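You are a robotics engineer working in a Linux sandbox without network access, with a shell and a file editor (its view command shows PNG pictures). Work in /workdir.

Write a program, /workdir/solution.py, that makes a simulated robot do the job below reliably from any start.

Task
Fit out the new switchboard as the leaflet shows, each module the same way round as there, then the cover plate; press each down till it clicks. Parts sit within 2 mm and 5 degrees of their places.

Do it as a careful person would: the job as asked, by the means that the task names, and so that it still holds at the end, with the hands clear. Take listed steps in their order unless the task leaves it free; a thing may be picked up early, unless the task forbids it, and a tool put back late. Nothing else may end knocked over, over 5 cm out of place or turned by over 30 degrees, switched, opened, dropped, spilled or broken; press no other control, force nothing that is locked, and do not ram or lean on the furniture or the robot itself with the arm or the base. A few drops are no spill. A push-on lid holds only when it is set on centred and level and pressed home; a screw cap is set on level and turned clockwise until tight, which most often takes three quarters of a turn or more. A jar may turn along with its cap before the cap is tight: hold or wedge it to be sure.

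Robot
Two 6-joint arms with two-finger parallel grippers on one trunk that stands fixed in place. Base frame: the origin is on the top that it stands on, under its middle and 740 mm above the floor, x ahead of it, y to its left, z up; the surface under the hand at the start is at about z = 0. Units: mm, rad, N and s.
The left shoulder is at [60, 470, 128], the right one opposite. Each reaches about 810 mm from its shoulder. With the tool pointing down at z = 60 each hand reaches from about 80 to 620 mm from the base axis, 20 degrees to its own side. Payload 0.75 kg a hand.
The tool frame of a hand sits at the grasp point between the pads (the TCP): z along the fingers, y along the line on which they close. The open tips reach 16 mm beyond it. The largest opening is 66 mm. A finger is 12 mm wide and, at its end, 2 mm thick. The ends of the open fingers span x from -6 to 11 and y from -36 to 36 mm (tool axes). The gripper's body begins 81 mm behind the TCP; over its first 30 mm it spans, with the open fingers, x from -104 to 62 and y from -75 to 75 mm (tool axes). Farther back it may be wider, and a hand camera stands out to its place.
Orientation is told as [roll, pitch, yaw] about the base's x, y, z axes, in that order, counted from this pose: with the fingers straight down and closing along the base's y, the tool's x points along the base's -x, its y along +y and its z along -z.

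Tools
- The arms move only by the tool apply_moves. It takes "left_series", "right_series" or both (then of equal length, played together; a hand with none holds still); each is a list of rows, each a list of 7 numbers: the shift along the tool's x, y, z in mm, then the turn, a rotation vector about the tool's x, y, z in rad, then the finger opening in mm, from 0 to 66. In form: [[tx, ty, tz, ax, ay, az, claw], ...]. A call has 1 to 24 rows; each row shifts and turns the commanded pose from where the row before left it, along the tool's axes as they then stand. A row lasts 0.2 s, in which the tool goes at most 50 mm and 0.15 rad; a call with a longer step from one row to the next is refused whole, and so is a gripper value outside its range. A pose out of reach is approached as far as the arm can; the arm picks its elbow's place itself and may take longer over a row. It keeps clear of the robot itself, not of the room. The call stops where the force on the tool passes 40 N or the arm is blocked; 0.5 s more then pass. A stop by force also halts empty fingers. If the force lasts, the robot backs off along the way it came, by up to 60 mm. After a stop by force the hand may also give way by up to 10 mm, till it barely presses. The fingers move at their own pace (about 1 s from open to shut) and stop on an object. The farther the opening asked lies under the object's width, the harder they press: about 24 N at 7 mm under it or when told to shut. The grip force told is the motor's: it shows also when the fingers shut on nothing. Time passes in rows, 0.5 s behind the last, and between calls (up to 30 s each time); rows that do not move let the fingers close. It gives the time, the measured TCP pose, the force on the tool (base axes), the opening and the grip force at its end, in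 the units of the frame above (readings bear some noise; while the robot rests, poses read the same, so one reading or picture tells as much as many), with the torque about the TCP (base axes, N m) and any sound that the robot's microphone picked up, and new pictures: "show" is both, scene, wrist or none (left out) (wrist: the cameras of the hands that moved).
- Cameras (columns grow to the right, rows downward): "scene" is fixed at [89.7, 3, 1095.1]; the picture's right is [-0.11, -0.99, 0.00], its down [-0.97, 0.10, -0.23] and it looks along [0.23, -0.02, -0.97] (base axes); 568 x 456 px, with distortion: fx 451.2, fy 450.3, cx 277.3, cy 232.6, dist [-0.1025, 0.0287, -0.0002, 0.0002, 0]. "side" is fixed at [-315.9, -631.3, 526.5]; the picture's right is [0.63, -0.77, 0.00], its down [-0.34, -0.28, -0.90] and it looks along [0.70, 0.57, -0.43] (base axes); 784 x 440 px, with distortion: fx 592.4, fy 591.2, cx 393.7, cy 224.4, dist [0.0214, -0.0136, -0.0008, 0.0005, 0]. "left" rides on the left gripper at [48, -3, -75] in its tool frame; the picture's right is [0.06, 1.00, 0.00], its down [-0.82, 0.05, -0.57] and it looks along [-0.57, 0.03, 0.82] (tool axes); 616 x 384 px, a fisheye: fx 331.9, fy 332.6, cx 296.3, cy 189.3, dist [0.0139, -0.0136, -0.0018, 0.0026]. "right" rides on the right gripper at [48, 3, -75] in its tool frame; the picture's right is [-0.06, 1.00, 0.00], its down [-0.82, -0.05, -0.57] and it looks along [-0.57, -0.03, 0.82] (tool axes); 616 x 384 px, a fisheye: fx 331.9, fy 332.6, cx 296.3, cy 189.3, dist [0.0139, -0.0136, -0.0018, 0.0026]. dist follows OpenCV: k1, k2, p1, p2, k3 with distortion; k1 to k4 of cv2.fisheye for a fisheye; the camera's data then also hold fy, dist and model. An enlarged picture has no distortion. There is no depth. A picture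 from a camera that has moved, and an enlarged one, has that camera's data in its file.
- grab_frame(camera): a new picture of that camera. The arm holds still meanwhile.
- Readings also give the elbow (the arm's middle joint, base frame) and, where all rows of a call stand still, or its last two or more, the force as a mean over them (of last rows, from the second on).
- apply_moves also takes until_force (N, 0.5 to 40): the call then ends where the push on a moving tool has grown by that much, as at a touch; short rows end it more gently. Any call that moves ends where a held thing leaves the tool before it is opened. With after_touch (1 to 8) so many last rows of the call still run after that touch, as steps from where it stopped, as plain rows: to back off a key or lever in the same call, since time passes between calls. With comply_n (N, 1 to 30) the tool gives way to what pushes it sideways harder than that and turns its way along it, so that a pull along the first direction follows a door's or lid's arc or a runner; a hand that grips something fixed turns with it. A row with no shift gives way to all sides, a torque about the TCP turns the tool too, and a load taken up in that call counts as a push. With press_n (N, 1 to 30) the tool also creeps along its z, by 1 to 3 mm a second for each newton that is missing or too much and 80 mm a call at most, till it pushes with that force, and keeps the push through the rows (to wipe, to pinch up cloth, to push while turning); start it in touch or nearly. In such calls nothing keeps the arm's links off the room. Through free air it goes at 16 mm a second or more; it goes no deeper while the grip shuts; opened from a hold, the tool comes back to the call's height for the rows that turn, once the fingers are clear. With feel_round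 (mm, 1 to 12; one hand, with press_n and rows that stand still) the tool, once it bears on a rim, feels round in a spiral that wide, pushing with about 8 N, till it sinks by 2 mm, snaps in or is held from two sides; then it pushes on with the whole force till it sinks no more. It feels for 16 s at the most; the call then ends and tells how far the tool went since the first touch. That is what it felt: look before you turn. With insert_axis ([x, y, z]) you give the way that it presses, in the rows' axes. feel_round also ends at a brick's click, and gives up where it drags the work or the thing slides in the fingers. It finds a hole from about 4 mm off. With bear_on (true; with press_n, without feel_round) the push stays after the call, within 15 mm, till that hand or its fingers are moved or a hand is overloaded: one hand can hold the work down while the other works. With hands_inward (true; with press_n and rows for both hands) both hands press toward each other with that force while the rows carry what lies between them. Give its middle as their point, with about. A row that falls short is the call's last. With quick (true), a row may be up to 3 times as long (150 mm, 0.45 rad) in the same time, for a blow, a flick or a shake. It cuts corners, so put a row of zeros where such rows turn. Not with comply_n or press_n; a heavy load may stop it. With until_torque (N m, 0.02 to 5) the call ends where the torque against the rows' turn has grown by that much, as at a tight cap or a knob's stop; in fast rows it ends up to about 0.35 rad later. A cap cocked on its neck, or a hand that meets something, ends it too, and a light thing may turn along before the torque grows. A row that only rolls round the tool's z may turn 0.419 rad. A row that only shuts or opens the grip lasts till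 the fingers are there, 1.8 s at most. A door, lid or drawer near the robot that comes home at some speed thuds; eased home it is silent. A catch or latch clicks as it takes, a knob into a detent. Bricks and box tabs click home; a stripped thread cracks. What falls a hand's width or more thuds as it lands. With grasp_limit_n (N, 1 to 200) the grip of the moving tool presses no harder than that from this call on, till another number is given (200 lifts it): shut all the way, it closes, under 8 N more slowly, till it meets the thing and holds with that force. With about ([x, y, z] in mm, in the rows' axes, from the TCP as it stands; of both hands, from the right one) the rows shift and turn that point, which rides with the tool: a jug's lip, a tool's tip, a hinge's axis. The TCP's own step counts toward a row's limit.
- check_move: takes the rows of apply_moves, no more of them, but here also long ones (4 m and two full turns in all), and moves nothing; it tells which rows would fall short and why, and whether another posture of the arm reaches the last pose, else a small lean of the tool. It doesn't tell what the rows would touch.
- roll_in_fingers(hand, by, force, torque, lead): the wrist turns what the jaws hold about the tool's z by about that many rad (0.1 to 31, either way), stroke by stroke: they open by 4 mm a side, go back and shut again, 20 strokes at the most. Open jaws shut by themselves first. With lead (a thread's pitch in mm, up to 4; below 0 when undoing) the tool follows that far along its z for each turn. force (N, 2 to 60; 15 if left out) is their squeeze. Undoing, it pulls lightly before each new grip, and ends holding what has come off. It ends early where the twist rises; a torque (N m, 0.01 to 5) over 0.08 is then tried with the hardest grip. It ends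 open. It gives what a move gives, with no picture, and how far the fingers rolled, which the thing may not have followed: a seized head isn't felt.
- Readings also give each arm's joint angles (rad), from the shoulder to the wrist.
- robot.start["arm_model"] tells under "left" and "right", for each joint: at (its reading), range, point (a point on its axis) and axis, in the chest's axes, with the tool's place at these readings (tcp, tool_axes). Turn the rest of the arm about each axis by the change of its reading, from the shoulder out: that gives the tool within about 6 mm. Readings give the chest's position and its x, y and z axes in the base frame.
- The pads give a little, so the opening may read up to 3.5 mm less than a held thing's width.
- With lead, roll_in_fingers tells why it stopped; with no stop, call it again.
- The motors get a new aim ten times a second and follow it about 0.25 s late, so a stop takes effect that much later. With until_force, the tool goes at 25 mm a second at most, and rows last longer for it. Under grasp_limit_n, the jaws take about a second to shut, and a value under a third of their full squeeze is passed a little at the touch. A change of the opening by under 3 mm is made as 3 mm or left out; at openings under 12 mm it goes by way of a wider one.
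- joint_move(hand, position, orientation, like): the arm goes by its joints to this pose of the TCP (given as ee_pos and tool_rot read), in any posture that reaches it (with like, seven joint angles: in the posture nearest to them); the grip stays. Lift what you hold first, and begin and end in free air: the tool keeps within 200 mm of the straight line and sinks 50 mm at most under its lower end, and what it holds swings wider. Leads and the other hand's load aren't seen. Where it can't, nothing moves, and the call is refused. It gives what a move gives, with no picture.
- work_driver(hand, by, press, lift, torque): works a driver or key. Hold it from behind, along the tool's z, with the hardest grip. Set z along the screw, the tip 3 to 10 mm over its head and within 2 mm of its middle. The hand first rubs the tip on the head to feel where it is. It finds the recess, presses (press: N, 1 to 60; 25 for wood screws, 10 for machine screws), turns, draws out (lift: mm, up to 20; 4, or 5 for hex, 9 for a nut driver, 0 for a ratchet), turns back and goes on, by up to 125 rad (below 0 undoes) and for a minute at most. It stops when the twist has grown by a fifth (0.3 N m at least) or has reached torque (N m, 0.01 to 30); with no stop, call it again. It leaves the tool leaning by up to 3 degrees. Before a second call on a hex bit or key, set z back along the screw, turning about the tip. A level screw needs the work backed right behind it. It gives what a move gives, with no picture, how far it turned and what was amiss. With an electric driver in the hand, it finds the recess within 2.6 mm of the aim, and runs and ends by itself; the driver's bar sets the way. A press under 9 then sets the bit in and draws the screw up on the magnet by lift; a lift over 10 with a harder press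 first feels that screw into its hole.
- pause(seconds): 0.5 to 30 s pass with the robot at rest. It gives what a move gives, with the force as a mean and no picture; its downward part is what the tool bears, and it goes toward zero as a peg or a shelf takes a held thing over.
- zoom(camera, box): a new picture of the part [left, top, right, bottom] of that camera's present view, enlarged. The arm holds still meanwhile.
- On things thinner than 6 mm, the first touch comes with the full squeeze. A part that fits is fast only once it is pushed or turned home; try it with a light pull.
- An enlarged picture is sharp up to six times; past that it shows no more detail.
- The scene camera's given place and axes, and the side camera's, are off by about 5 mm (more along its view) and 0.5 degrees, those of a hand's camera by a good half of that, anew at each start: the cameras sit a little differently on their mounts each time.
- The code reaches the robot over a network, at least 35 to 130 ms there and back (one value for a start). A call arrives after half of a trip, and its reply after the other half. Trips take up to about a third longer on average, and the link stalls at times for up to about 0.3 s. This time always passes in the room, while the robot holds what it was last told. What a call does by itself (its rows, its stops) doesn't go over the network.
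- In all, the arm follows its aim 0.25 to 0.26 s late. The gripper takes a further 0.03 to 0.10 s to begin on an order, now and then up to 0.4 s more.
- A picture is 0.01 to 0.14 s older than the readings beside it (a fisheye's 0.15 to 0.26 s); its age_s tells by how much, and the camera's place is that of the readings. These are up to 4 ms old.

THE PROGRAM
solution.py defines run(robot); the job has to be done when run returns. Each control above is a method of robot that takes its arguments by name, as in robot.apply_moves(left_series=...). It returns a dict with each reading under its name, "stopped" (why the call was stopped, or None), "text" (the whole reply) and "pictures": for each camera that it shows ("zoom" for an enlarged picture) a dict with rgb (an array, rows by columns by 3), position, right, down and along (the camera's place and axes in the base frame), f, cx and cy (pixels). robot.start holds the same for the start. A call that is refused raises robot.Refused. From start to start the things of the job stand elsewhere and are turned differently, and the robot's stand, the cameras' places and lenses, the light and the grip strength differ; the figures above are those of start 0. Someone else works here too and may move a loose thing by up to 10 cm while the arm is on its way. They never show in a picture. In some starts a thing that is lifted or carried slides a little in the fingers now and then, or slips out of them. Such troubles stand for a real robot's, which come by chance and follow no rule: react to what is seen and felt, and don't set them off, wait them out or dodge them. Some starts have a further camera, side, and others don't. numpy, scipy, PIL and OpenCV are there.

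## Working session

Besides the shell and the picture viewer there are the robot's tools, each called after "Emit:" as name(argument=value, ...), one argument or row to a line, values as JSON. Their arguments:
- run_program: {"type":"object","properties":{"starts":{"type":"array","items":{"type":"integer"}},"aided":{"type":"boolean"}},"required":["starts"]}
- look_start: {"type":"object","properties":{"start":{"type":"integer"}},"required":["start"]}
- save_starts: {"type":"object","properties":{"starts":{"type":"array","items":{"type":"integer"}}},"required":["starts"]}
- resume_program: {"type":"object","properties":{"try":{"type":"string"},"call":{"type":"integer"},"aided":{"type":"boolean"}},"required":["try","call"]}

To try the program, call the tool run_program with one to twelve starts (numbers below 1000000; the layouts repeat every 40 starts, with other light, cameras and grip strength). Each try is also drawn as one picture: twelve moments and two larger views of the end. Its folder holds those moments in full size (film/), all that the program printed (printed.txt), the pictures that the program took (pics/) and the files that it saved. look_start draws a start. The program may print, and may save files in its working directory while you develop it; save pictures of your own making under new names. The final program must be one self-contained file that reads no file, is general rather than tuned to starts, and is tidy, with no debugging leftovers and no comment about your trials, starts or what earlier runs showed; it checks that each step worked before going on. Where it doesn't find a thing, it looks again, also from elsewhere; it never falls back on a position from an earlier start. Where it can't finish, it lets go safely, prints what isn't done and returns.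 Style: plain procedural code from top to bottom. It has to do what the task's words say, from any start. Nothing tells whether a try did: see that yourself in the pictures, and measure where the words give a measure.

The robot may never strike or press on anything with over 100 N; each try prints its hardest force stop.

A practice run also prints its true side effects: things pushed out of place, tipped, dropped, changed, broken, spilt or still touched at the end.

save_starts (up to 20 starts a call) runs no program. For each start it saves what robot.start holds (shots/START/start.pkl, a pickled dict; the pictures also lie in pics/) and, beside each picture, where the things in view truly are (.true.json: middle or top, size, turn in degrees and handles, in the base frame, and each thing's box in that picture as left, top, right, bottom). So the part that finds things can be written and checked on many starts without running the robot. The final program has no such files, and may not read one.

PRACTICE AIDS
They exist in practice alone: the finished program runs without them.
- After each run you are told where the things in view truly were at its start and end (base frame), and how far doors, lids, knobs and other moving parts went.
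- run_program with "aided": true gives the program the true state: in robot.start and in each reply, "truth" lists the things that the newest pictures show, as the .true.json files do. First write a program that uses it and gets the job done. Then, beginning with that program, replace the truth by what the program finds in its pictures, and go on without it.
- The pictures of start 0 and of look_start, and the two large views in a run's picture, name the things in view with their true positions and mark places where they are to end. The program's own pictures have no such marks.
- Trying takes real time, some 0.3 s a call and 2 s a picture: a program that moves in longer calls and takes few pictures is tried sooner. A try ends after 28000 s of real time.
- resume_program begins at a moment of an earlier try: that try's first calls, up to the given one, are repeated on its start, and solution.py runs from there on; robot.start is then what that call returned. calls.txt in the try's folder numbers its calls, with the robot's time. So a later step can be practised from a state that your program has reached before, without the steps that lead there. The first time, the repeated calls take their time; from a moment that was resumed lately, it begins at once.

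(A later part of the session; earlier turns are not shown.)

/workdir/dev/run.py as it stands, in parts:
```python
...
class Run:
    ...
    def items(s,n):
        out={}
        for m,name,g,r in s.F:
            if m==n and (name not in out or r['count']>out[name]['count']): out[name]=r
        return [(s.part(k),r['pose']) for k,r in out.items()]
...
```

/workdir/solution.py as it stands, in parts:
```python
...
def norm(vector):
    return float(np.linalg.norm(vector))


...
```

View /workdir/v/a.png

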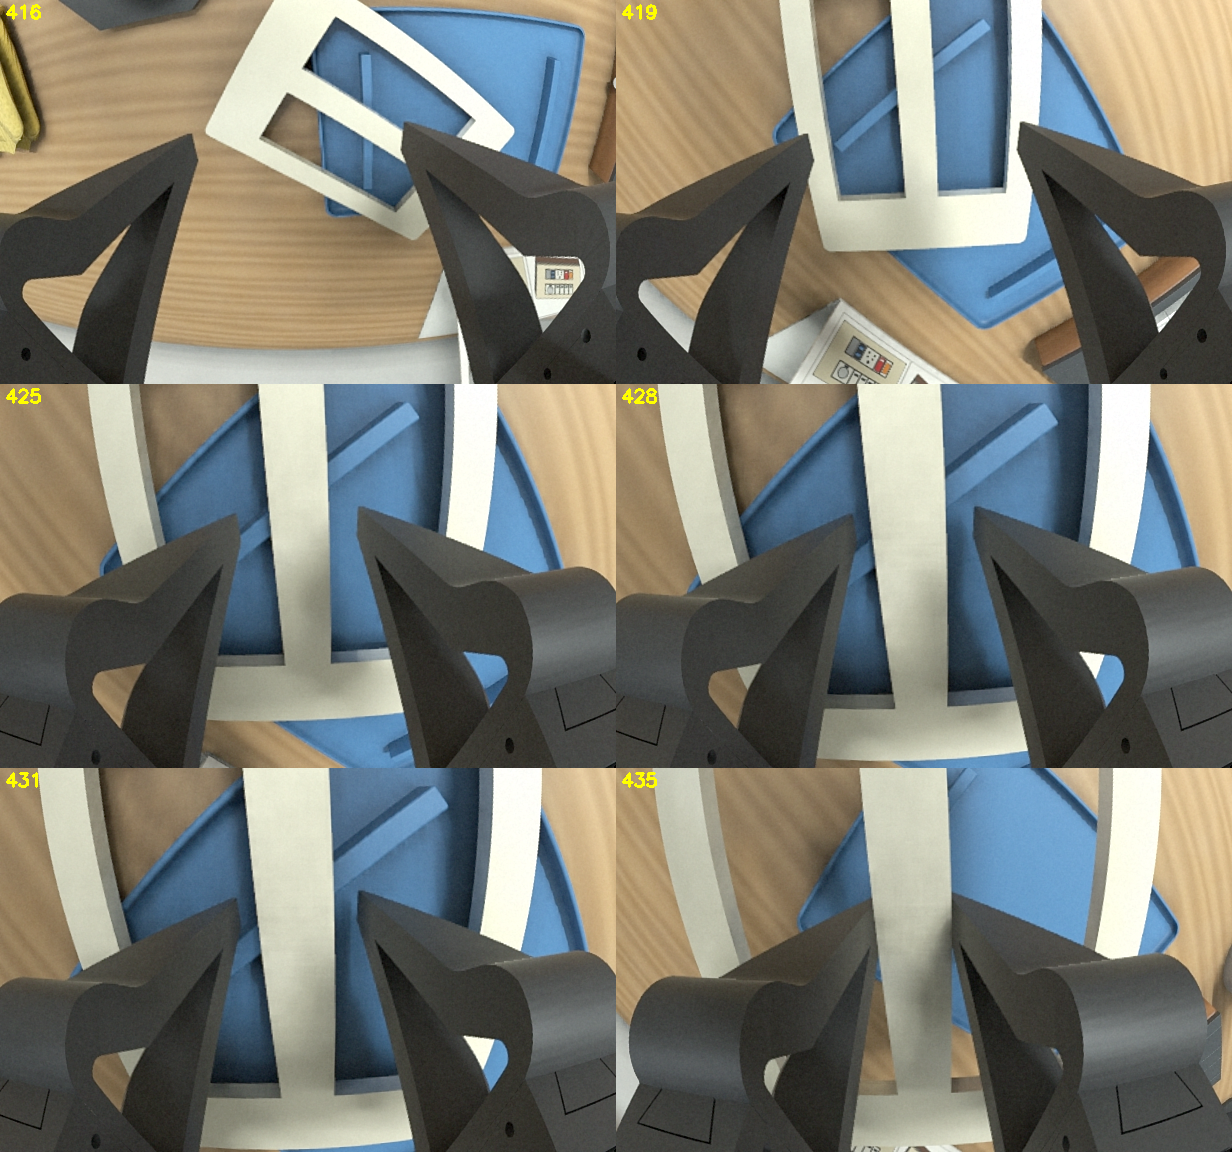

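View /workdir/runs/032_start124/film.png

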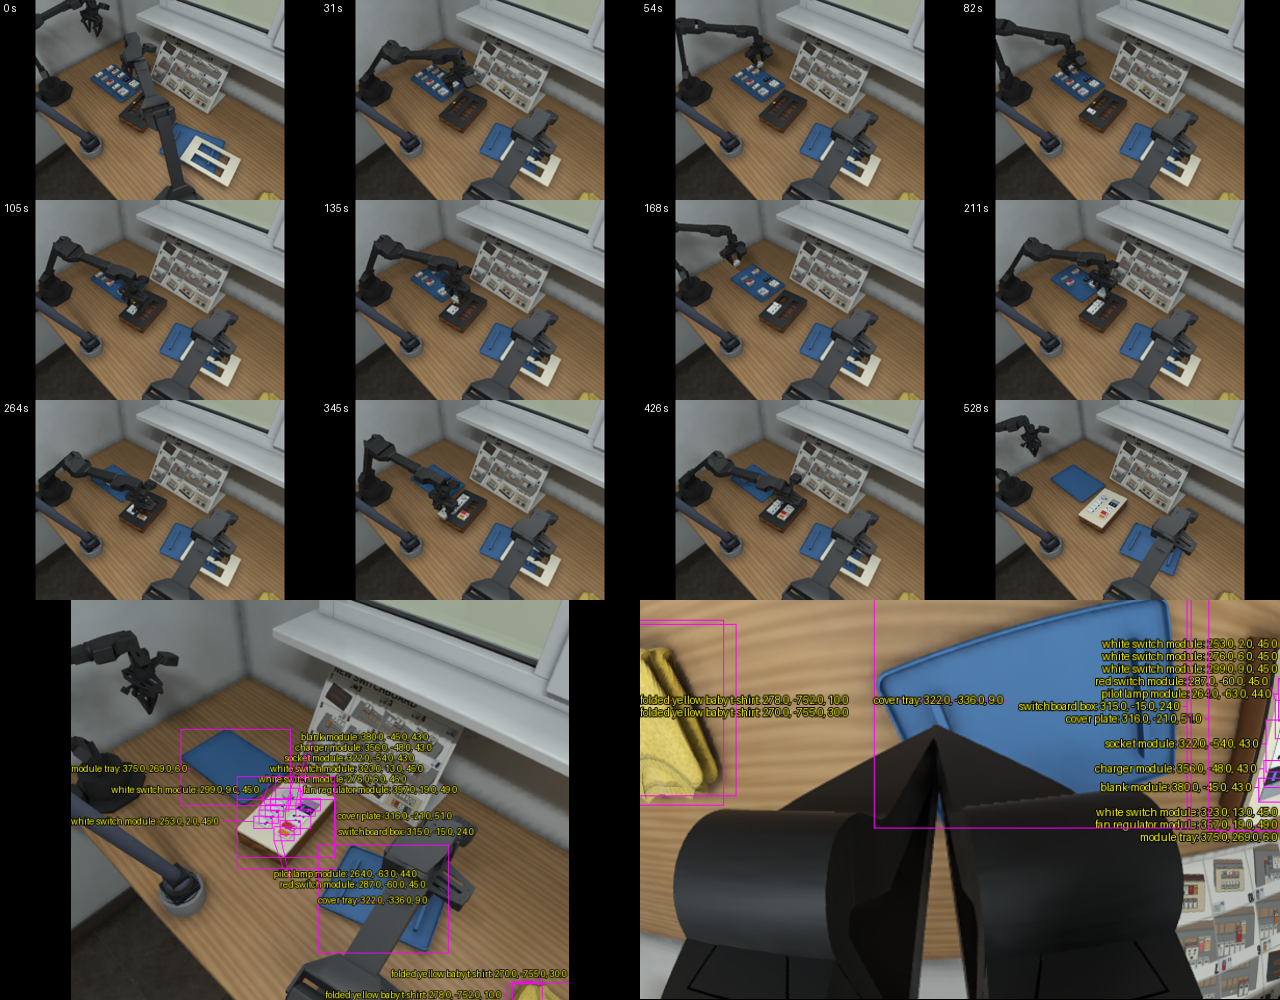

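Emit:
run_program(
  starts=[125,126,127,128,129,130,131,132,134,138,145,159],
)

```text
start 125: the program ran to its end; ended at 641 s after 564 calls; force stops 0; side effects: none; picture: runs/033_start125/film.png
truly, at the start (base frame, mm): switchboard box middle [349.0, -54.0, 24.0], turned 4.0 degrees; white switch module middle [430.0, 386.0, 20.0], turned -95.0 degrees; white switch module middle [331.0, 232.0, 20.0], turned -95.0 degrees; white switch module middle [421.0, 280.0, 20.0], turned -95.0 degrees; white switch module middle [344.0, 393.0, 20.0], turned -95.0 degrees; fan regulator module middle [326.0, 173.0, 24.0], turned -95.0 degrees; pilot lamp module middle [426.0, 333.0, 19.0], turned -95.0 degrees; red switch module middle [335.0, 287.0, 20.0], turned -95.0 degrees; socket module middle [412.0, 166.0, 18.0], turned -95.0 degrees; charger module middle [417.0, 225.0, 18.0], turned -95.0 degrees; blank module middle [340.0, 340.0, 18.0], turned -95.0 degrees; cover plate middle [291.0, -362.0, 19.0], turned 35.0 degrees; module tray middle [378.0, 275.0, 6.0], turned -95.0 degrees; switchboard leaflet middle [621.0, -20.0, 133.0], turned -88.0 degrees; cover tray middle [375.0, -370.0, 9.0], turned -102.0 degrees
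truly, at the end (base frame, mm): switchboard box middle [349.0, -54.0, 24.0], turned 5.0 degrees; white switch module middle [335.0, -28.0, 45.0], turned 4.0 degrees; white switch module middle [288.0, -31.0, 45.0], turned 5.0 degrees; white switch module middle [312.0, -30.0, 45.0], turned 4.0 degrees; white switch module middle [359.0, -26.0, 45.0], turned 4.0 degrees; fan regulator module middle [394.0, -23.0, 49.0], turned 5.0 degrees; pilot lamp module middle [294.0, -97.0, 44.0], turned 5.0 degrees; red switch module middle [317.0, -95.0, 45.0], turned 5.0 degrees; socket module middle [352.0, -93.0, 43.0], turned 4.0 degrees; charger module middle [387.0, -90.0, 43.0], turned 4.0 degrees; blank module middle [411.0, -88.0, 43.0], turned 4.0 degrees; cover plate middle [350.0, -60.0, 51.0], turned 5.0 degrees; cover tray middle [378.0, -371.0, 9.0], turned -102.0 degrees; module tray middle [378.0, 275.0, 6.0], turned -95.0 degrees; folded yellow baby t-shirt middle [270.0, -755.0, 30.0], turned -89.0 degrees; folded yellow baby t-shirt middle [278.0, -752.0, 10.0], turned -91.0 degrees

start 126: the program ran to its end; ended at 458 s after 422 calls; force stops 0; side effects: none; picture: runs/033_start126/film.png
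truly, at the start (base frame, mm): switchboard box middle [327.0, -18.0, 24.0], turned -93.0 degrees; white switch module middle [446.0, 409.0, 20.0], turned -89.0 degrees; white switch module middle [363.0, 247.0, 20.0], turned -89.0 degrees; white switch module middle [448.0, 304.0, 20.0], turned -89.0 degrees; white switch module middle [360.0, 408.0, 20.0], turned -89.0 degrees; fan regulator module middle [364.0, 187.0, 24.0], turned -89.0 degrees; pilot lamp module middle [447.0, 356.0, 19.0], turned -89.0 degrees; red switch module middle [362.0, 302.0, 20.0], turned -89.0 degrees; socket module middle [450.0, 189.0, 18.0], turned -89.0 degrees; charger module middle [449.0, 249.0, 18.0], turned -89.0 degrees; blank module middle [361.0, 355.0, 18.0], turned -89.0 degrees; cover plate middle [253.0, -337.0, 17.0], turned -49.0 degrees; cover tray middle [349.0, -338.0, 9.0], turned -106.0 degrees; folded yellow baby t-shirt middle [270.0, -755.0, 30.0], turned -89.0 degrees; module tray middle [405.0, 294.0, 6.0], turned -89.0 degrees; folded yellow baby t-shirt middle [278.0, -752.0, 10.0], turned -91.0 degrees
truly, at the end (base frame, mm): switchboard box middle [327.0, -18.0, 24.0], turned -93.0 degrees; white switch module middle [355.0, -7.0, 45.0], turned -93.0 degrees; white switch module middle [357.0, 40.0, 45.0], turned -93.0 degrees; white switch module middle [356.0, 16.0, 45.0], turned -93.0 degrees; white switch module middle [354.0, -31.0, 45.0], turned -93.0 degrees; fan regulator module middle [352.0, -66.0, 49.0], turned -93.0 degrees; pilot lamp module middle [291.0, 43.0, 44.0], turned -93.0 degrees; red switch module middle [290.0, 19.0, 45.0], turned -93.0 degrees; socket module middle [288.0, -16.0, 43.0], turned -93.0 degrees; charger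 module middle [287.0, -51.0, 43.0], turned -93.0 degrees; blank module middle [286.0, -75.0, 43.0], turned -93.0 degrees; cover plate middle [321.0, -17.0, 51.0], turned 87.0 degrees; cover tray middle [344.0, -326.0, 9.0], turned -97.0 degrees; module tray middle [405.0, 294.0, 6.0], turned -89.0 degrees; folded yellow baby t-shirt middle [270.0, -755.0, 30.0], turned -89.0 degrees; folded yellow baby t-shirt middle [278.0, -752.0, 10.0], turned -91.0 degrees

start 127: the program ran to its end; ended at 510 s after 470 calls; force stops 0; side effects: none; picture: runs/033_start127/film.png
truly, at the start (base frame, mm): switchboard box middle [318.0, -34.0, 24.0], turned -20.0 degrees; white switch module middle [407.0, 380.0, 20.0], turned -85.0 degrees; white switch module middle [336.0, 212.0, 20.0], turned -85.0 degrees; white switch module middle [416.0, 274.0, 20.0], turned -85.0 degrees; white switch module middle [321.0, 372.0, 20.0], turned -85.0 degrees; fan regulator module middle [341.0, 152.0, 24.0], turned -85.0 degrees; pilot lamp module middle [412.0, 327.0, 19.0], turned -85.0 degrees; red switch module middle [331.0, 267.0, 20.0], turned -85.0 degrees; socket module middle [427.0, 160.0, 18.0], turned -85.0 degrees; charger module middle [421.0, 220.0, 18.0], turned -85.0 degrees; blank module middle [326.0, 319.0, 18.0], turned -85.0 degrees; cover plate middle [259.0, -376.0, 18.0], turned -65.0 degrees; switchboard leaflet middle [618.0, -26.0, 133.0], turned -87.0 degrees; module tray middle [374.0, 262.0, 6.0], turned -85.0 degrees; cover tray middle [340.0, -335.0, 9.0], turned -81.0 degrees
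truly, at the end (base frame, mm): switchboard box middle [318.0, -34.0, 24.0], turned -20.0 degrees; white switch module middle [295.0, 4.0, 45.0], turned -21.0 degrees; white switch module middle [339.0, -12.0, 45.0], turned -20.0 degrees; white switch module middle [317.0, -4.0, 45.0], turned -20.0 degrees; white switch module middle [273.0, 12.0, 45.0], turned -20.0 degrees; fan regulator module middle [372.0, -25.0, 49.0], turned -20.0 degrees; pilot lamp module middle [250.0, -50.0, 44.0], turned -20.0 degrees; red switch module middle [272.0, -58.0, 45.0], turned -20.0 degrees; socket module middle [305.0, -70.0, 43.0], turned -20.0 degrees; charger module middle [338.0, -82.0, 43.0], turned -20.0 degrees; blank module middle [360.0, -91.0, 43.0], turned -20.0 degrees; cover plate middle [316.0, -39.0, 51.0], turned 160.0 degrees; cover tray middle [341.0, -335.0, 9.0], turned -81.0 degrees; module tray middle [374.0, 262.0, 6.0], turned -85.0 degrees; folded yellow baby t-shirt middle [270.0, -755.0, 30.0], turned -89.0 degrees; folded yellow baby t-shirt middle [278.0, -752.0, 10.0], turned -91.0 degrees

start 128: the program ran to its end; ended at 485 s after 460 calls; force stops 0; side effects: none; picture: runs/033_start128/film.png
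truly, at the start (base frame, mm): switchboard box middle [363.0, -27.0, 24.0], turned -100.0 degrees; white switch module middle [419.0, 410.0, 20.0], turned -87.0 degrees; white switch module middle [340.0, 245.0, 20.0], turned -87.0 degrees; white switch module middle [424.0, 304.0, 20.0], turned -87.0 degrees; white switch module middle [333.0, 406.0, 20.0], turned -87.0 degrees; fan regulator module middle [343.0, 186.0, 24.0], turned -87.0 degrees; pilot lamp module middle [421.0, 357.0, 19.0], turned -87.0 degrees; red switch module middle [338.0, 300.0, 20.0], turned -87.0 degrees; socket module middle [429.0, 189.0, 18.0], turned -87.0 degrees; charger module middle [426.0, 249.0, 18.0], turned -87.0 degrees; blank module middle [335.0, 353.0, 18.0], turned -87.0 degrees; cover plate middle [331.0, -430.0, 21.0], turned 179.0 degrees; module tray middle [381.0, 293.0, 6.0], turned -87.0 degrees; switchboard leaflet middle [617.0, -16.0, 133.0], turned -90.0 degrees; cover tray middle [384.0, -362.0, 9.0], turned -100.0 degrees
truly, at the end (base frame, mm): switchboard box middle [363.0, -27.0, 24.0], turned -100.0 degrees; white switch module middle [396.0, 3.0, 45.0], turned -100.0 degrees; white switch module middle [387.0, -43.0, 45.0], turned -100.0 degrees; white switch module middle [391.0, -20.0, 45.0], turned -100.0 degrees; white switch module middle [400.0, 26.0, 45.0], turned -100.0 degrees; fan regulator module middle [381.0, -78.0, 49.0], turned -100.0 degrees; pilot lamp module middle [335.0, 37.0, 44.0], turned -99.0 degrees; red switch module middle [331.0, 14.0, 45.0], turned -99.0 degrees; socket module middle [324.0, -20.0, 43.0], turned -100.0 degrees; charger module middle [318.0, -55.0, 43.0], turned -100.0 degrees; blank module middle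 [314.0, -78.0, 43.0], turned -100.0 degrees; cover plate middle [357.0, -26.0, 51.0], turned 80.0 degrees; cover tray middle [385.0, -356.0, 9.0], turned -100.0 degrees; module tray middle [381.0, 293.0, 6.0], turned -87.0 degrees; folded yellow baby t-shirt middle [270.0, -755.0, 30.0], turned -89.0 degrees; folded yellow baby t-shirt middle [278.0, -752.0, 10.0], turned -91.0 degrees

start 129: the program ran to its end; ended at 517 s after 466 calls; force stops 0; side effects: none; picture: runs/033_start129/film.png
truly, at the start (base frame, mm): switchboard box middle [299.0, -27.0, 24.0], turned -77.0 degrees; white switch module middle [426.0, 392.0, 20.0], turned -89.0 degrees; white switch module middle [343.0, 230.0, 20.0], turned -89.0 degrees; white switch module middle [428.0, 286.0, 20.0], turned -89.0 degrees; white switch module middle [340.0, 391.0, 20.0], turned -89.0 degrees; fan regulator module middle [344.0, 170.0, 24.0], turned -89.0 degrees; pilot lamp module middle [427.0, 339.0, 19.0], turned -89.0 degrees; red switch module middle [342.0, 285.0, 20.0], turned -89.0 degrees; socket module middle [430.0, 171.0, 18.0], turned -89.0 degrees; charger module middle [429.0, 231.0, 18.0], turned -89.0 degrees; blank module middle [341.0, 338.0, 18.0], turned -89.0 degrees; cover plate middle [299.0, -396.0, 19.0], turned -80.0 degrees; cover tray middle [302.0, -344.0, 9.0], turned -73.0 degrees; module tray middle [385.0, 277.0, 6.0], turned -89.0 degrees; folded yellow baby t-shirt middle [270.0, -755.0, 30.0], turned -89.0 degrees; folded yellow baby t-shirt middle [278.0, -752.0, 10.0], turned -91.0 degrees
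truly, at the end (base frame, mm): switchboard box middle [299.0, -27.0, 24.0], turned -77.0 degrees; white switch module middle [312.0, 37.0, 45.0], turned -77.0 degrees; white switch module middle [317.0, 14.0, 45.0], turned -76.0 degrees; white switch module middle [328.0, -32.0, 45.0], turned -77.0 degrees; white switch module middle [323.0, -9.0, 45.0], turned -77.0 degrees; fan regulator module middle [336.0, -66.0, 49.0], turned -77.0 degrees; pilot lamp module middle [248.0, 22.0, 44.0], turned -77.0 degrees; red switch module middle [253.0, -1.0, 45.0], turned -77.0 degrees; socket module middle [261.0, -35.0, 43.0], turned -77.0 degrees; charger module middle [269.0, -70.0, 43.0], turned -77.0 degrees; blank module middle [274.0, -93.0, 43.0], turned -77.0 degrees; cover plate middle [293.0, -28.0, 51.0], turned 103.0 degrees; cover tray middle [302.0, -344.0, 9.0], turned -73.0 degrees; module tray middle [385.0, 277.0, 6.0], turned -89.0 degrees; folded yellow baby t-shirt middle [270.0, -755.0, 30.0], turned -89.0 degrees; folded yellow baby t-shirt middle [278.0, -752.0, 10.0], turned -91.0 degrees

start 130: the program ran to its end; ended at 511 s after 453 calls; force stops 0; side effects: none; picture: runs/033_start130/film.png
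truly, at the start (base frame, mm): switchboard box middle [326.0, -13.0, 24.0], turned 5.0 degrees; white switch module middle [430.0, 412.0, 20.0], turned -98.0 degrees; white switch module middle [322.0, 265.0, 20.0], turned -98.0 degrees; white switch module middle [415.0, 307.0, 20.0], turned -98.0 degrees; white switch module middle [345.0, 424.0, 20.0], turned -98.0 degrees; fan regulator module middle [314.0, 206.0, 24.0], turned -98.0 degrees; pilot lamp module middle [423.0, 360.0, 19.0], turned -98.0 degrees; red switch module middle [330.0, 319.0, 20.0], turned -98.0 degrees; socket module middle [399.0, 193.0, 18.0], turned -98.0 degrees; charger module middle [407.0, 253.0, 18.0], turned -98.0 degrees; blank module middle [337.0, 372.0, 18.0], turned -98.0 degrees; cover plate middle [294.0, -336.0, 20.0], turned -96.0 degrees; module tray middle [371.0, 304.0, 6.0], turned -98.0 degrees; switchboard leaflet middle [620.0, 20.0, 133.0], turned -90.0 degrees; cover tray middle [344.0, -304.0, 9.0], turned -100.0 degrees
truly, at the end (base frame, mm): switchboard box middle [326.0, -12.0, 24.0], turned 5.0 degrees; white switch module middle [312.0, 13.0, 45.0], turned 5.0 degrees; white switch module middle [335.0, 15.0, 45.0], turned 5.0 degrees; white switch module middle [265.0, 10.0, 45.0], turned 4.0 degrees; white switch module middle [288.0, 12.0, 45.0], turned 5.0 degrees; fan regulator module middle [370.0, 18.0, 49.0], turned 5.0 degrees; pilot lamp module middle [270.0, -56.0, 44.0], turned 5.0 degrees; red switch module middle [294.0, -54.0, 45.0], turned 5.0 degrees; socket module middle [329.0, -51.0, 43.0], turned 5.0 degrees; charger module middle [364.0, -48.0, 43.0], turned 5.0 degrees; blank module middle [387.0, -46.0, 43.0], turned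 5.0 degrees; cover plate middle [326.0, -18.0, 51.0], turned -175.0 degrees; cover tray middle [344.0, -304.0, 9.0], turned -100.0 degrees; module tray middle [371.0, 304.0, 6.0], turned -98.0 degrees; folded yellow baby t-shirt middle [270.0, -705.0, 30.0], turned -89.0 degrees; folded yellow baby t-shirt middle [278.0, -702.0, 10.0], turned -91.0 degrees

start 131: the program ran to its end; ended at 522 s after 439 calls; force stops 0; side effects: none; picture: runs/033_start131/film.png
truly, at the start (base frame, mm): switchboard box middle [280.0, -17.0, 24.0], turned 94.0 degrees; white switch module middle [382.0, 411.0, 20.0], turned -76.0 degrees; white switch module middle [338.0, 235.0, 20.0], turned -76.0 degrees; white switch module middle [408.0, 309.0, 20.0], turned -76.0 degrees; white switch module middle [299.0, 391.0, 20.0], turned -76.0 degrees; fan regulator module middle [352.0, 176.0, 24.0], turned -76.0 degrees; pilot lamp module middle [395.0, 360.0, 19.0], turned -76.0 degrees; red switch module middle [325.0, 288.0, 20.0], turned -76.0 degrees; socket module middle [436.0, 197.0, 18.0], turned -76.0 degrees; charger module middle [421.0, 255.0, 18.0], turned -76.0 degrees; blank module middle [312.0, 339.0, 18.0], turned -76.0 degrees; cover plate middle [268.0, -303.0, 22.0], turned -74.0 degrees; cover tray middle [307.0, -306.0, 9.0], turned -101.0 degrees; module tray middle [368.0, 290.0, 6.0], turned -76.0 degrees; folded yellow baby t-shirt middle [270.0, -755.0, 30.0], turned -89.0 degrees; folded yellow baby t-shirt middle [278.0, -752.0, 10.0], turned -91.0 degrees
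truly, at the end (base frame, mm): switchboard box middle [279.0, -17.0, 24.0], turned 94.0 degrees; white switch module middle [253.0, -31.0, 45.0], turned 94.0 degrees; white switch module middle [252.0, -8.0, 45.0], turned 94.0 degrees; white switch module middle [257.0, -78.0, 45.0], turned 94.0 degrees; white switch module middle [255.0, -54.0, 45.0], turned 94.0 degrees; fan regulator module middle [249.0, 28.0, 49.0], turned 94.0 degrees; pilot lamp module middle [323.0, -73.0, 44.0], turned 94.0 degrees; red switch module middle [321.0, -50.0, 45.0], turned 94.0 degrees; socket module middle [318.0, -14.0, 43.0], turned 94.0 degrees; charger module middle [316.0, 21.0, 43.0], turned 94.0 degrees; blank module middle [314.0, 44.0, 43.0], turned 94.0 degrees; cover plate middle [285.0, -17.0, 51.0], turned -86.0 degrees; cover tray middle [307.0, -306.0, 9.0], turned -101.0 degrees; module tray middle [368.0, 290.0, 6.0], turned -76.0 degrees; folded yellow baby t-shirt middle [270.0, -755.0, 30.0], turned -89.0 degrees; folded yellow baby t-shirt middle [278.0, -752.0, 10.0], turned -91.0 degrees

start 132: the program ran to its end; ended at 597 s after 487 calls; force stops 0; side effects: none; picture: runs/033_start132/film.png
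truly, at the start (base frame, mm): switchboard box middle [195.0, 25.0, 24.0], turned 103.0 degrees; white switch module middle [313.0, 435.0, 20.0], turned -90.0 degrees; white switch module middle [227.0, 274.0, 20.0], turned -90.0 degrees; white switch module middle [313.0, 329.0, 20.0], turned -90.0 degrees; white switch module middle [227.0, 435.0, 20.0], turned -90.0 degrees; fan regulator module middle [227.0, 214.0, 24.0], turned -90.0 degrees; pilot lamp module middle [313.0, 382.0, 19.0], turned -90.0 degrees; red switch module middle [227.0, 329.0, 20.0], turned -90.0 degrees; socket module middle [313.0, 214.0, 18.0], turned -90.0 degrees; charger module middle [313.0, 274.0, 18.0], turned -90.0 degrees; blank module middle [227.0, 382.0, 18.0], turned -90.0 degrees; cover plate middle [260.0, -344.0, 21.0], turned -28.0 degrees; module tray middle [270.0, 320.0, 6.0], turned -90.0 degrees; cover tray middle [264.0, -278.0, 9.0], turned -78.0 degrees; folded yellow baby t-shirt middle [170.0, -705.0, 30.0], turned -89.0 degrees; folded yellow baby t-shirt middle [178.0, -702.0, 10.0], turned -91.0 degrees
truly, at the end (base frame, mm): switchboard box middle [195.0, 25.0, 24.0], turned 103.0 degrees; white switch module middle [166.0, 30.0, 45.0], turned 103.0 degrees; white switch module middle [171.0, 7.0, 45.0], turned 103.0 degrees; white switch module middle [182.0, -39.0, 45.0], turned 103.0 degrees; white switch module middle [177.0, -16.0, 45.0], turned 103.0 degrees; fan regulator module middle [158.0, 64.0, 49.0], turned 103.0 degrees; pilot lamp module middle [246.0, -24.0, 44.0], turned 103.0 degrees; red switch module middle [241.0, -1.0, 45.0], turned 103.0 degrees; socket module middle [233.0, 33.0, 43.0], turned 103.0 degrees; charger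 module middle [225.0, 68.0, 43.0], turned 103.0 degrees; blank module middle [220.0, 91.0, 43.0], turned 103.0 degrees; cover plate middle [201.0, 26.0, 51.0], turned -77.0 degrees; module tray middle [270.0, 320.0, 6.0], turned -90.0 degrees; cover tray middle [264.0, -278.0, 9.0], turned -78.0 degrees; folded yellow baby t-shirt middle [170.0, -705.0, 30.0], turned -89.0 degrees; folded yellow baby t-shirt middle [178.0, -702.0, 10.0], turned -91.0 degrees

start 134: the program ran to its end; ended at 482 s after 425 calls; force stops 0; side effects: none; picture: runs/033_start134/film.png
truly, at the start (base frame, mm): switchboard box middle [259.0, 3.0, 24.0], turned -180.0 degrees; white switch module middle [344.0, 436.0, 20.0], turned -102.0 degrees; white switch module middle [226.0, 296.0, 20.0], turned -102.0 degrees; white switch module middle [322.0, 332.0, 20.0], turned -102.0 degrees; white switch module middle [260.0, 454.0, 20.0], turned -102.0 degrees; fan regulator module middle [213.0, 238.0, 24.0], turned -102.0 degrees; pilot lamp module middle [333.0, 384.0, 19.0], turned -102.0 degrees; red switch module middle [238.0, 350.0, 20.0], turned -102.0 degrees; socket module middle [297.0, 220.0, 18.0], turned -102.0 degrees; charger module middle [310.0, 278.0, 18.0], turned -102.0 degrees; blank module middle [249.0, 402.0, 18.0], turned -102.0 degrees; cover plate middle [240.0, -385.0, 22.0], turned 115.0 degrees; module tray middle [278.0, 332.0, 6.0], turned -102.0 degrees; cover tray middle [262.0, -289.0, 9.0], turned -84.0 degrees; folded yellow baby t-shirt middle [170.0, -705.0, 30.0], turned -89.0 degrees; folded yellow baby t-shirt middle [178.0, -702.0, 10.0], turned -91.0 degrees
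truly, at the end (base frame, mm): switchboard box middle [259.0, 3.0, 24.0], turned -180.0 degrees; white switch module middle [270.0, -24.0, 45.0], turned 180.0 degrees; white switch module middle [247.0, -24.0, 45.0], turned 180.0 degrees; white switch module middle [317.0, -24.0, 45.0], turned -180.0 degrees; white switch module middle [294.0, -24.0, 45.0], turned -180.0 degrees; fan regulator module middle [212.0, -24.0, 49.0], turned -180.0 degrees; pilot lamp module middle [317.0, 42.0, 44.0], turned 180.0 degrees; red switch module middle [294.0, 42.0, 45.0], turned 180.0 degrees; socket module middle [259.0, 42.0, 43.0], turned -180.0 degrees; charger module middle [223.0, 42.0, 43.0], turned -180.0 degrees; blank module middle [200.0, 42.0, 43.0], turned -180.0 degrees; cover plate middle [259.0, 9.0, 51.0], turned -180.0 degrees; module tray middle [278.0, 332.0, 6.0], turned -102.0 degrees; cover tray middle [260.0, -290.0, 9.0], turned -85.0 degrees; folded yellow baby t-shirt middle [170.0, -705.0, 30.0], turned -89.0 degrees; folded yellow baby t-shirt middle [178.0, -702.0, 10.0], turned -91.0 degrees

start 138: the program ran to its end; ended at 582 s after 492 calls; force stops 0; side effects: none; picture: runs/033_start138/film.png
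truly, at the start (base frame, mm): switchboard box middle [275.0, 59.0, 24.0], turned -11.0 degrees; white switch module middle [303.0, 454.0, 20.0], turned -85.0 degrees; white switch module middle [231.0, 286.0, 20.0], turned -85.0 degrees; white switch module middle [312.0, 349.0, 20.0], turned -85.0 degrees; white switch module middle [217.0, 446.0, 20.0], turned -85.0 degrees; fan regulator module middle [237.0, 226.0, 24.0], turned -85.0 degrees; pilot lamp module middle [307.0, 401.0, 19.0], turned -85.0 degrees; red switch module middle [227.0, 341.0, 20.0], turned -85.0 degrees; socket module middle [322.0, 234.0, 18.0], turned -85.0 degrees; charger module middle [317.0, 294.0, 18.0], turned -85.0 degrees; blank module middle [222.0, 394.0, 18.0], turned -85.0 degrees; cover plate middle [223.0, -304.0, 19.0], turned -155.0 degrees; module tray middle [270.0, 336.0, 6.0], turned -85.0 degrees; cover tray middle [243.0, -255.0, 9.0], turned -93.0 degrees; folded yellow baby t-shirt middle [170.0, -705.0, 30.0], turned -89.0 degrees; folded yellow baby t-shirt middle [178.0, -702.0, 10.0], turned -91.0 degrees
truly, at the end (base frame, mm): switchboard box middle [275.0, 59.0, 24.0], turned -11.0 degrees; white switch module middle [292.0, 83.0, 45.0], turned -11.0 degrees; white switch module middle [269.0, 88.0, 45.0], turned -11.0 degrees; white switch module middle [222.0, 96.0, 45.0], turned -11.0 degrees; white switch module middle [245.0, 92.0, 45.0], turned -11.0 degrees; fan regulator module middle [326.0, 77.0, 49.0], turned -11.0 degrees; pilot lamp module middle [210.0, 31.0, 44.0], turned -11.0 degrees; red switch module middle [233.0, 27.0, 45.0], turned -10.0 degrees; socket module middle [268.0, 20.0, 43.0], turned -11.0 degrees; charger module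 middle [303.0, 14.0, 43.0], turned -11.0 degrees; blank module middle [326.0, 10.0, 43.0], turned -11.0 degrees; cover plate middle [274.0, 53.0, 51.0], turned 169.0 degrees; module tray middle [270.0, 336.0, 6.0], turned -85.0 degrees; cover tray middle [243.0, -255.0, 9.0], turned -93.0 degrees; folded yellow baby t-shirt middle [170.0, -705.0, 30.0], turned -89.0 degrees; folded yellow baby t-shirt middle [178.0, -702.0, 10.0], turned -91.0 degrees

start 145: the program ran to its end; ended at 478 s after 435 calls; force stops 0; side effects: none; picture: runs/033_start145/film.png
truly, at the start (base frame, mm): switchboard box middle [261.0, 21.0, 24.0], turned -165.0 degrees; white switch module middle [316.0, 442.0, 20.0], turned -89.0 degrees; white switch module middle [234.0, 279.0, 20.0], turned -89.0 degrees; white switch module middle [318.0, 336.0, 20.0], turned -89.0 degrees; white switch module middle [230.0, 440.0, 20.0], turned -89.0 degrees; fan regulator module middle [235.0, 219.0, 24.0], turned -89.0 degrees; pilot lamp module middle [317.0, 389.0, 19.0], turned -89.0 degrees; red switch module middle [232.0, 334.0, 20.0], turned -89.0 degrees; socket module middle [321.0, 221.0, 18.0], turned -89.0 degrees; charger module middle [320.0, 281.0, 18.0], turned -89.0 degrees; blank module middle [231.0, 387.0, 18.0], turned -89.0 degrees; cover plate middle [175.0, -248.0, 22.0], turned 133.0 degrees; module tray middle [276.0, 326.0, 6.0], turned -89.0 degrees; cover tray middle [223.0, -253.0, 9.0], turned -85.0 degrees; folded yellow baby t-shirt middle [170.0, -705.0, 30.0], turned -89.0 degrees; folded yellow baby t-shirt middle [178.0, -702.0, 10.0], turned -91.0 degrees
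truly, at the end (base frame, mm): switchboard box middle [261.0, 21.0, 24.0], turned -165.0 degrees; white switch module middle [257.0, -8.0, 45.0], turned -166.0 degrees; white switch module middle [279.0, -2.0, 45.0], turned -165.0 degrees; white switch module middle [325.0, 10.0, 45.0], turned -165.0 degrees; white switch module middle [302.0, 4.0, 45.0], turned -165.0 degrees; fan regulator module middle [223.0, -17.0, 49.0], turned -165.0 degrees; pilot lamp module middle [308.0, 74.0, 44.0], turned -165.0 degrees; red switch module middle [286.0, 68.0, 45.0], turned -165.0 degrees; socket module middle [251.0, 59.0, 43.0], turned -165.0 degrees; charger module middle [217.0, 50.0, 43.0], turned -165.0 degrees; blank module middle [195.0, 44.0, 43.0], turned -166.0 degrees; cover plate middle [260.0, 27.0, 51.0], turned -166.0 degrees; module tray middle [276.0, 326.0, 6.0], turned -89.0 degrees; cover tray middle [223.0, -253.0, 9.0], turned -85.0 degrees; folded yellow baby t-shirt middle [170.0, -705.0, 30.0], turned -89.0 degrees; folded yellow baby t-shirt middle [178.0, -702.0, 10.0], turned -91.0 degrees

start 159: the program ran to its end; ended at 530 s after 472 calls; force stops 0; side effects: none; picture: runs/033_start159/film.png
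truly, at the start (base frame, mm): switchboard box middle [187.0, 13.0, 24.0], turned 3.0 degrees; white switch module middle [302.0, 434.0, 20.0], turned -91.0 degrees; white switch module middle [214.0, 274.0, 20.0], turned -91.0 degrees; white switch module middle [301.0, 328.0, 20.0], turned -91.0 degrees; white switch module middle [216.0, 435.0, 20.0], turned -91.0 degrees; fan regulator module middle [213.0, 214.0, 24.0], turned -91.0 degrees; pilot lamp module middle [301.0, 381.0, 19.0], turned -91.0 degrees; red switch module middle [215.0, 329.0, 20.0], turned -91.0 degrees; socket module middle [299.0, 213.0, 18.0], turned -91.0 degrees; charger module middle [300.0, 273.0, 18.0], turned -91.0 degrees; blank module middle [215.0, 382.0, 18.0], turned -91.0 degrees; cover plate middle [77.0, -224.0, 17.0], turned -54.0 degrees; module tray middle [257.0, 320.0, 6.0], turned -91.0 degrees; cover tray middle [178.0, -234.0, 9.0], turned -98.0 degrees; folded yellow baby t-shirt middle [120.0, -705.0, 30.0], turned -89.0 degrees; folded yellow baby t-shirt middle [128.0, -702.0, 10.0], turned -91.0 degrees
truly, at the end (base frame, mm): switchboard box middle [187.0, 13.0, 24.0], turned 3.0 degrees; white switch module middle [197.0, 41.0, 45.0], turned 3.0 degrees; white switch module middle [174.0, 39.0, 45.0], turned 3.0 degrees; white switch module middle [127.0, 37.0, 45.0], turned 3.0 degrees; white switch module middle [150.0, 38.0, 45.0], turned 3.0 degrees; fan regulator module middle [233.0, 42.0, 49.0], turned 3.0 degrees; pilot lamp module middle [130.0, -29.0, 44.0], turned 3.0 degrees; red switch module middle [154.0, -28.0, 45.0], turned 3.0 degrees; socket module middle [189.0, -26.0, 43.0], turned 3.0 degrees; charger module middle [224.0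, -24.0, 43.0], turned 3.0 degrees; blank module middle [248.0, -23.0, 43.0], turned 3.0 degrees; cover plate middle [187.0, 7.0, 51.0], turned 3.0 degrees; module tray middle [257.0, 320.0, 6.0], turned -91.0 degrees; cover tray middle [174.0, -236.0, 9.0], turned -98.0 degrees; folded yellow baby t-shirt middle [120.0, -705.0, 30.0], turned -89.0 degrees; folded yellow baby t-shirt middle [128.0, -702.0, 10.0], turned -91.0 degrees
```

```bash
cd /workdir; python3 - <<'E'
import numpy as np
# box x,y,yaw | 4 whites, fan, pilot, red, socket, charger, blank, cover as x,y,yaw (reported end truth)
D={125:"349 -54 5|335 -28 4,288 -31 5,312 -30 4,359 -26 4,394 -23 5,294 -97 5,317 -95 5,352 -93 4,387 -90 4,411 -88 4,350 -60 5",
126:"327 -18 -93|355 -7 -93,357 40 -93,356 16 -93,354 -31 -93,352 -66 -93,291 43 -93,290 19 -93,288 -16 -93,287 -51 -93,286 -75 -93,321 -17 87",
127:"318 -34 -20|295 4 -21,339 -12 -20,317 -4 -20,273 12 -20,372 -25 -20,250 -50 -20,272 -58 -20,305 -70 -20,338 -82 -20,360 -91 -20,316 -39 160",
128:"363 -27 -100|396 3 -100,387 -43 -100,391 -20 -100,400 26 -100,381 -78 -100,335 37 -99,331 14 -99,324 -20 -100,318 -55 -100,314 -78 -100,357 -26 80",
129:"299 -27 -77|312 37 -77,317 14 -76,328 -32 -77,323 -9 -77,336 -66 -77,248 22 -77,253 -1 -77,261 -35 -77,269 -70 -77,274 -93 -77,293 -28 103",
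130:"326 -12 5|312 13 5,335 15 5,265 10 4,288 12 5,370 18 5,270 -56 5,294 -54 5,329 -51 5,364 -48 5,387 -46 5,326 -18 -175",
131:"279 -17 94|253 -31 94,252 -8 94,257 -78 94,255 -54 94,249 28 94,323 -73 94,321 -50 94,318 -14 94,316 21 94,314 44 94,285 -17 -86",
132:"195 25 103|166 30 103,171 7 103,182 -39 103,177 -16 103,158 64 103,246 -24 103,241 -1 103,233 33 103,225 68 103,220 91 103,201 26 -77",
134:"259 3 -180|270 -24 180,247 -24 180,317 -24 -180,294 -24 -180,212 -24 -180,317 42 180,294 42 180,259 42 -180,223 42 -180,200 42 -180,259 9 -180",
138:"275 59 -11|292 83 -11,269 88 -11,222 96 -11,245 92 -11,326 77 -11,210 31 -11,233 27 -10,268 20 -11,303 14 -11,326 10 -11,274 53 169",
145:"261 21 -165|257 -8 -166,279 -2 -165,325 10 -165,302 4 -165,223 -17 -165,308 74 -165,286 68 -165,251 59 -165,217 50 -165,195 44 -166,260 27 -166",
159:"187 13 3|197 41 3,174 39 3,127 37 3,150 38 3,233 42 3,130 -29 3,154 -28 3,189 -26 3,224 -24 3,248 -23 3,187 7 3"}
P=23.5;S=np.array([(-2.5*P,33),(-1.5*P,33),(-.5*P,33),(.5*P,33),(2*P,33),(-2.5*P,-33),(-1.5*P,-33),(0,-33),(1.5*P,-33),(2.5*P,-33),(0,0)])-(0,6)
for s,t in D.items():
    b,r=t.split('|');b=np.array(b.split(),float);r=np.array([x.split() for x in r.split(',')],float)
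    a=np.radians(b[2]);L=(r[:,:2]-b[:2])@np.array([[np.cos(a),-np.sin(a)],[np.sin(a),np.cos(a)]])
    L[:4]=L[:4][np.argsort(L[:4,0])];dy=(r[:,2]-b[2]+180)%360-180;dy[10]=(dy[10]+90)%180-90
    print(s,'worst mm %.1f'%np.linalg.norm(L-S,axis=1).max(),'worst deg',abs(dy).max())
E
cat runs/03[23]_start*/printed.txt | wc -c; cat src/*.py | cmp - solution.py && cmp solution.py runs/033_start159/solution.py && echo clean; grep -n "truth\|pickle\|open(\|trace" solution.py
```

```text
125 worst mm 1.2 worst deg 1.0
126 worst mm 1.1 worst deg 0.0
127 worst mm 1.1 worst deg 1.0
128 worst mm 0.7 worst deg 1.0
129 worst mm 0.8 worst deg 1.0
130 worst mm 1.1 worst deg 1.0
131 worst mm 1.1 worst deg 0.0
132 worst mm 0.8 worst deg 0.0
134 worst mm 0.8 worst deg 0.0
138 worst mm 0.9 worst deg 1.0
145 worst mm 1.1 worst deg 1.0
159 worst mm 0.6 worst deg 0.0
0
clean
```

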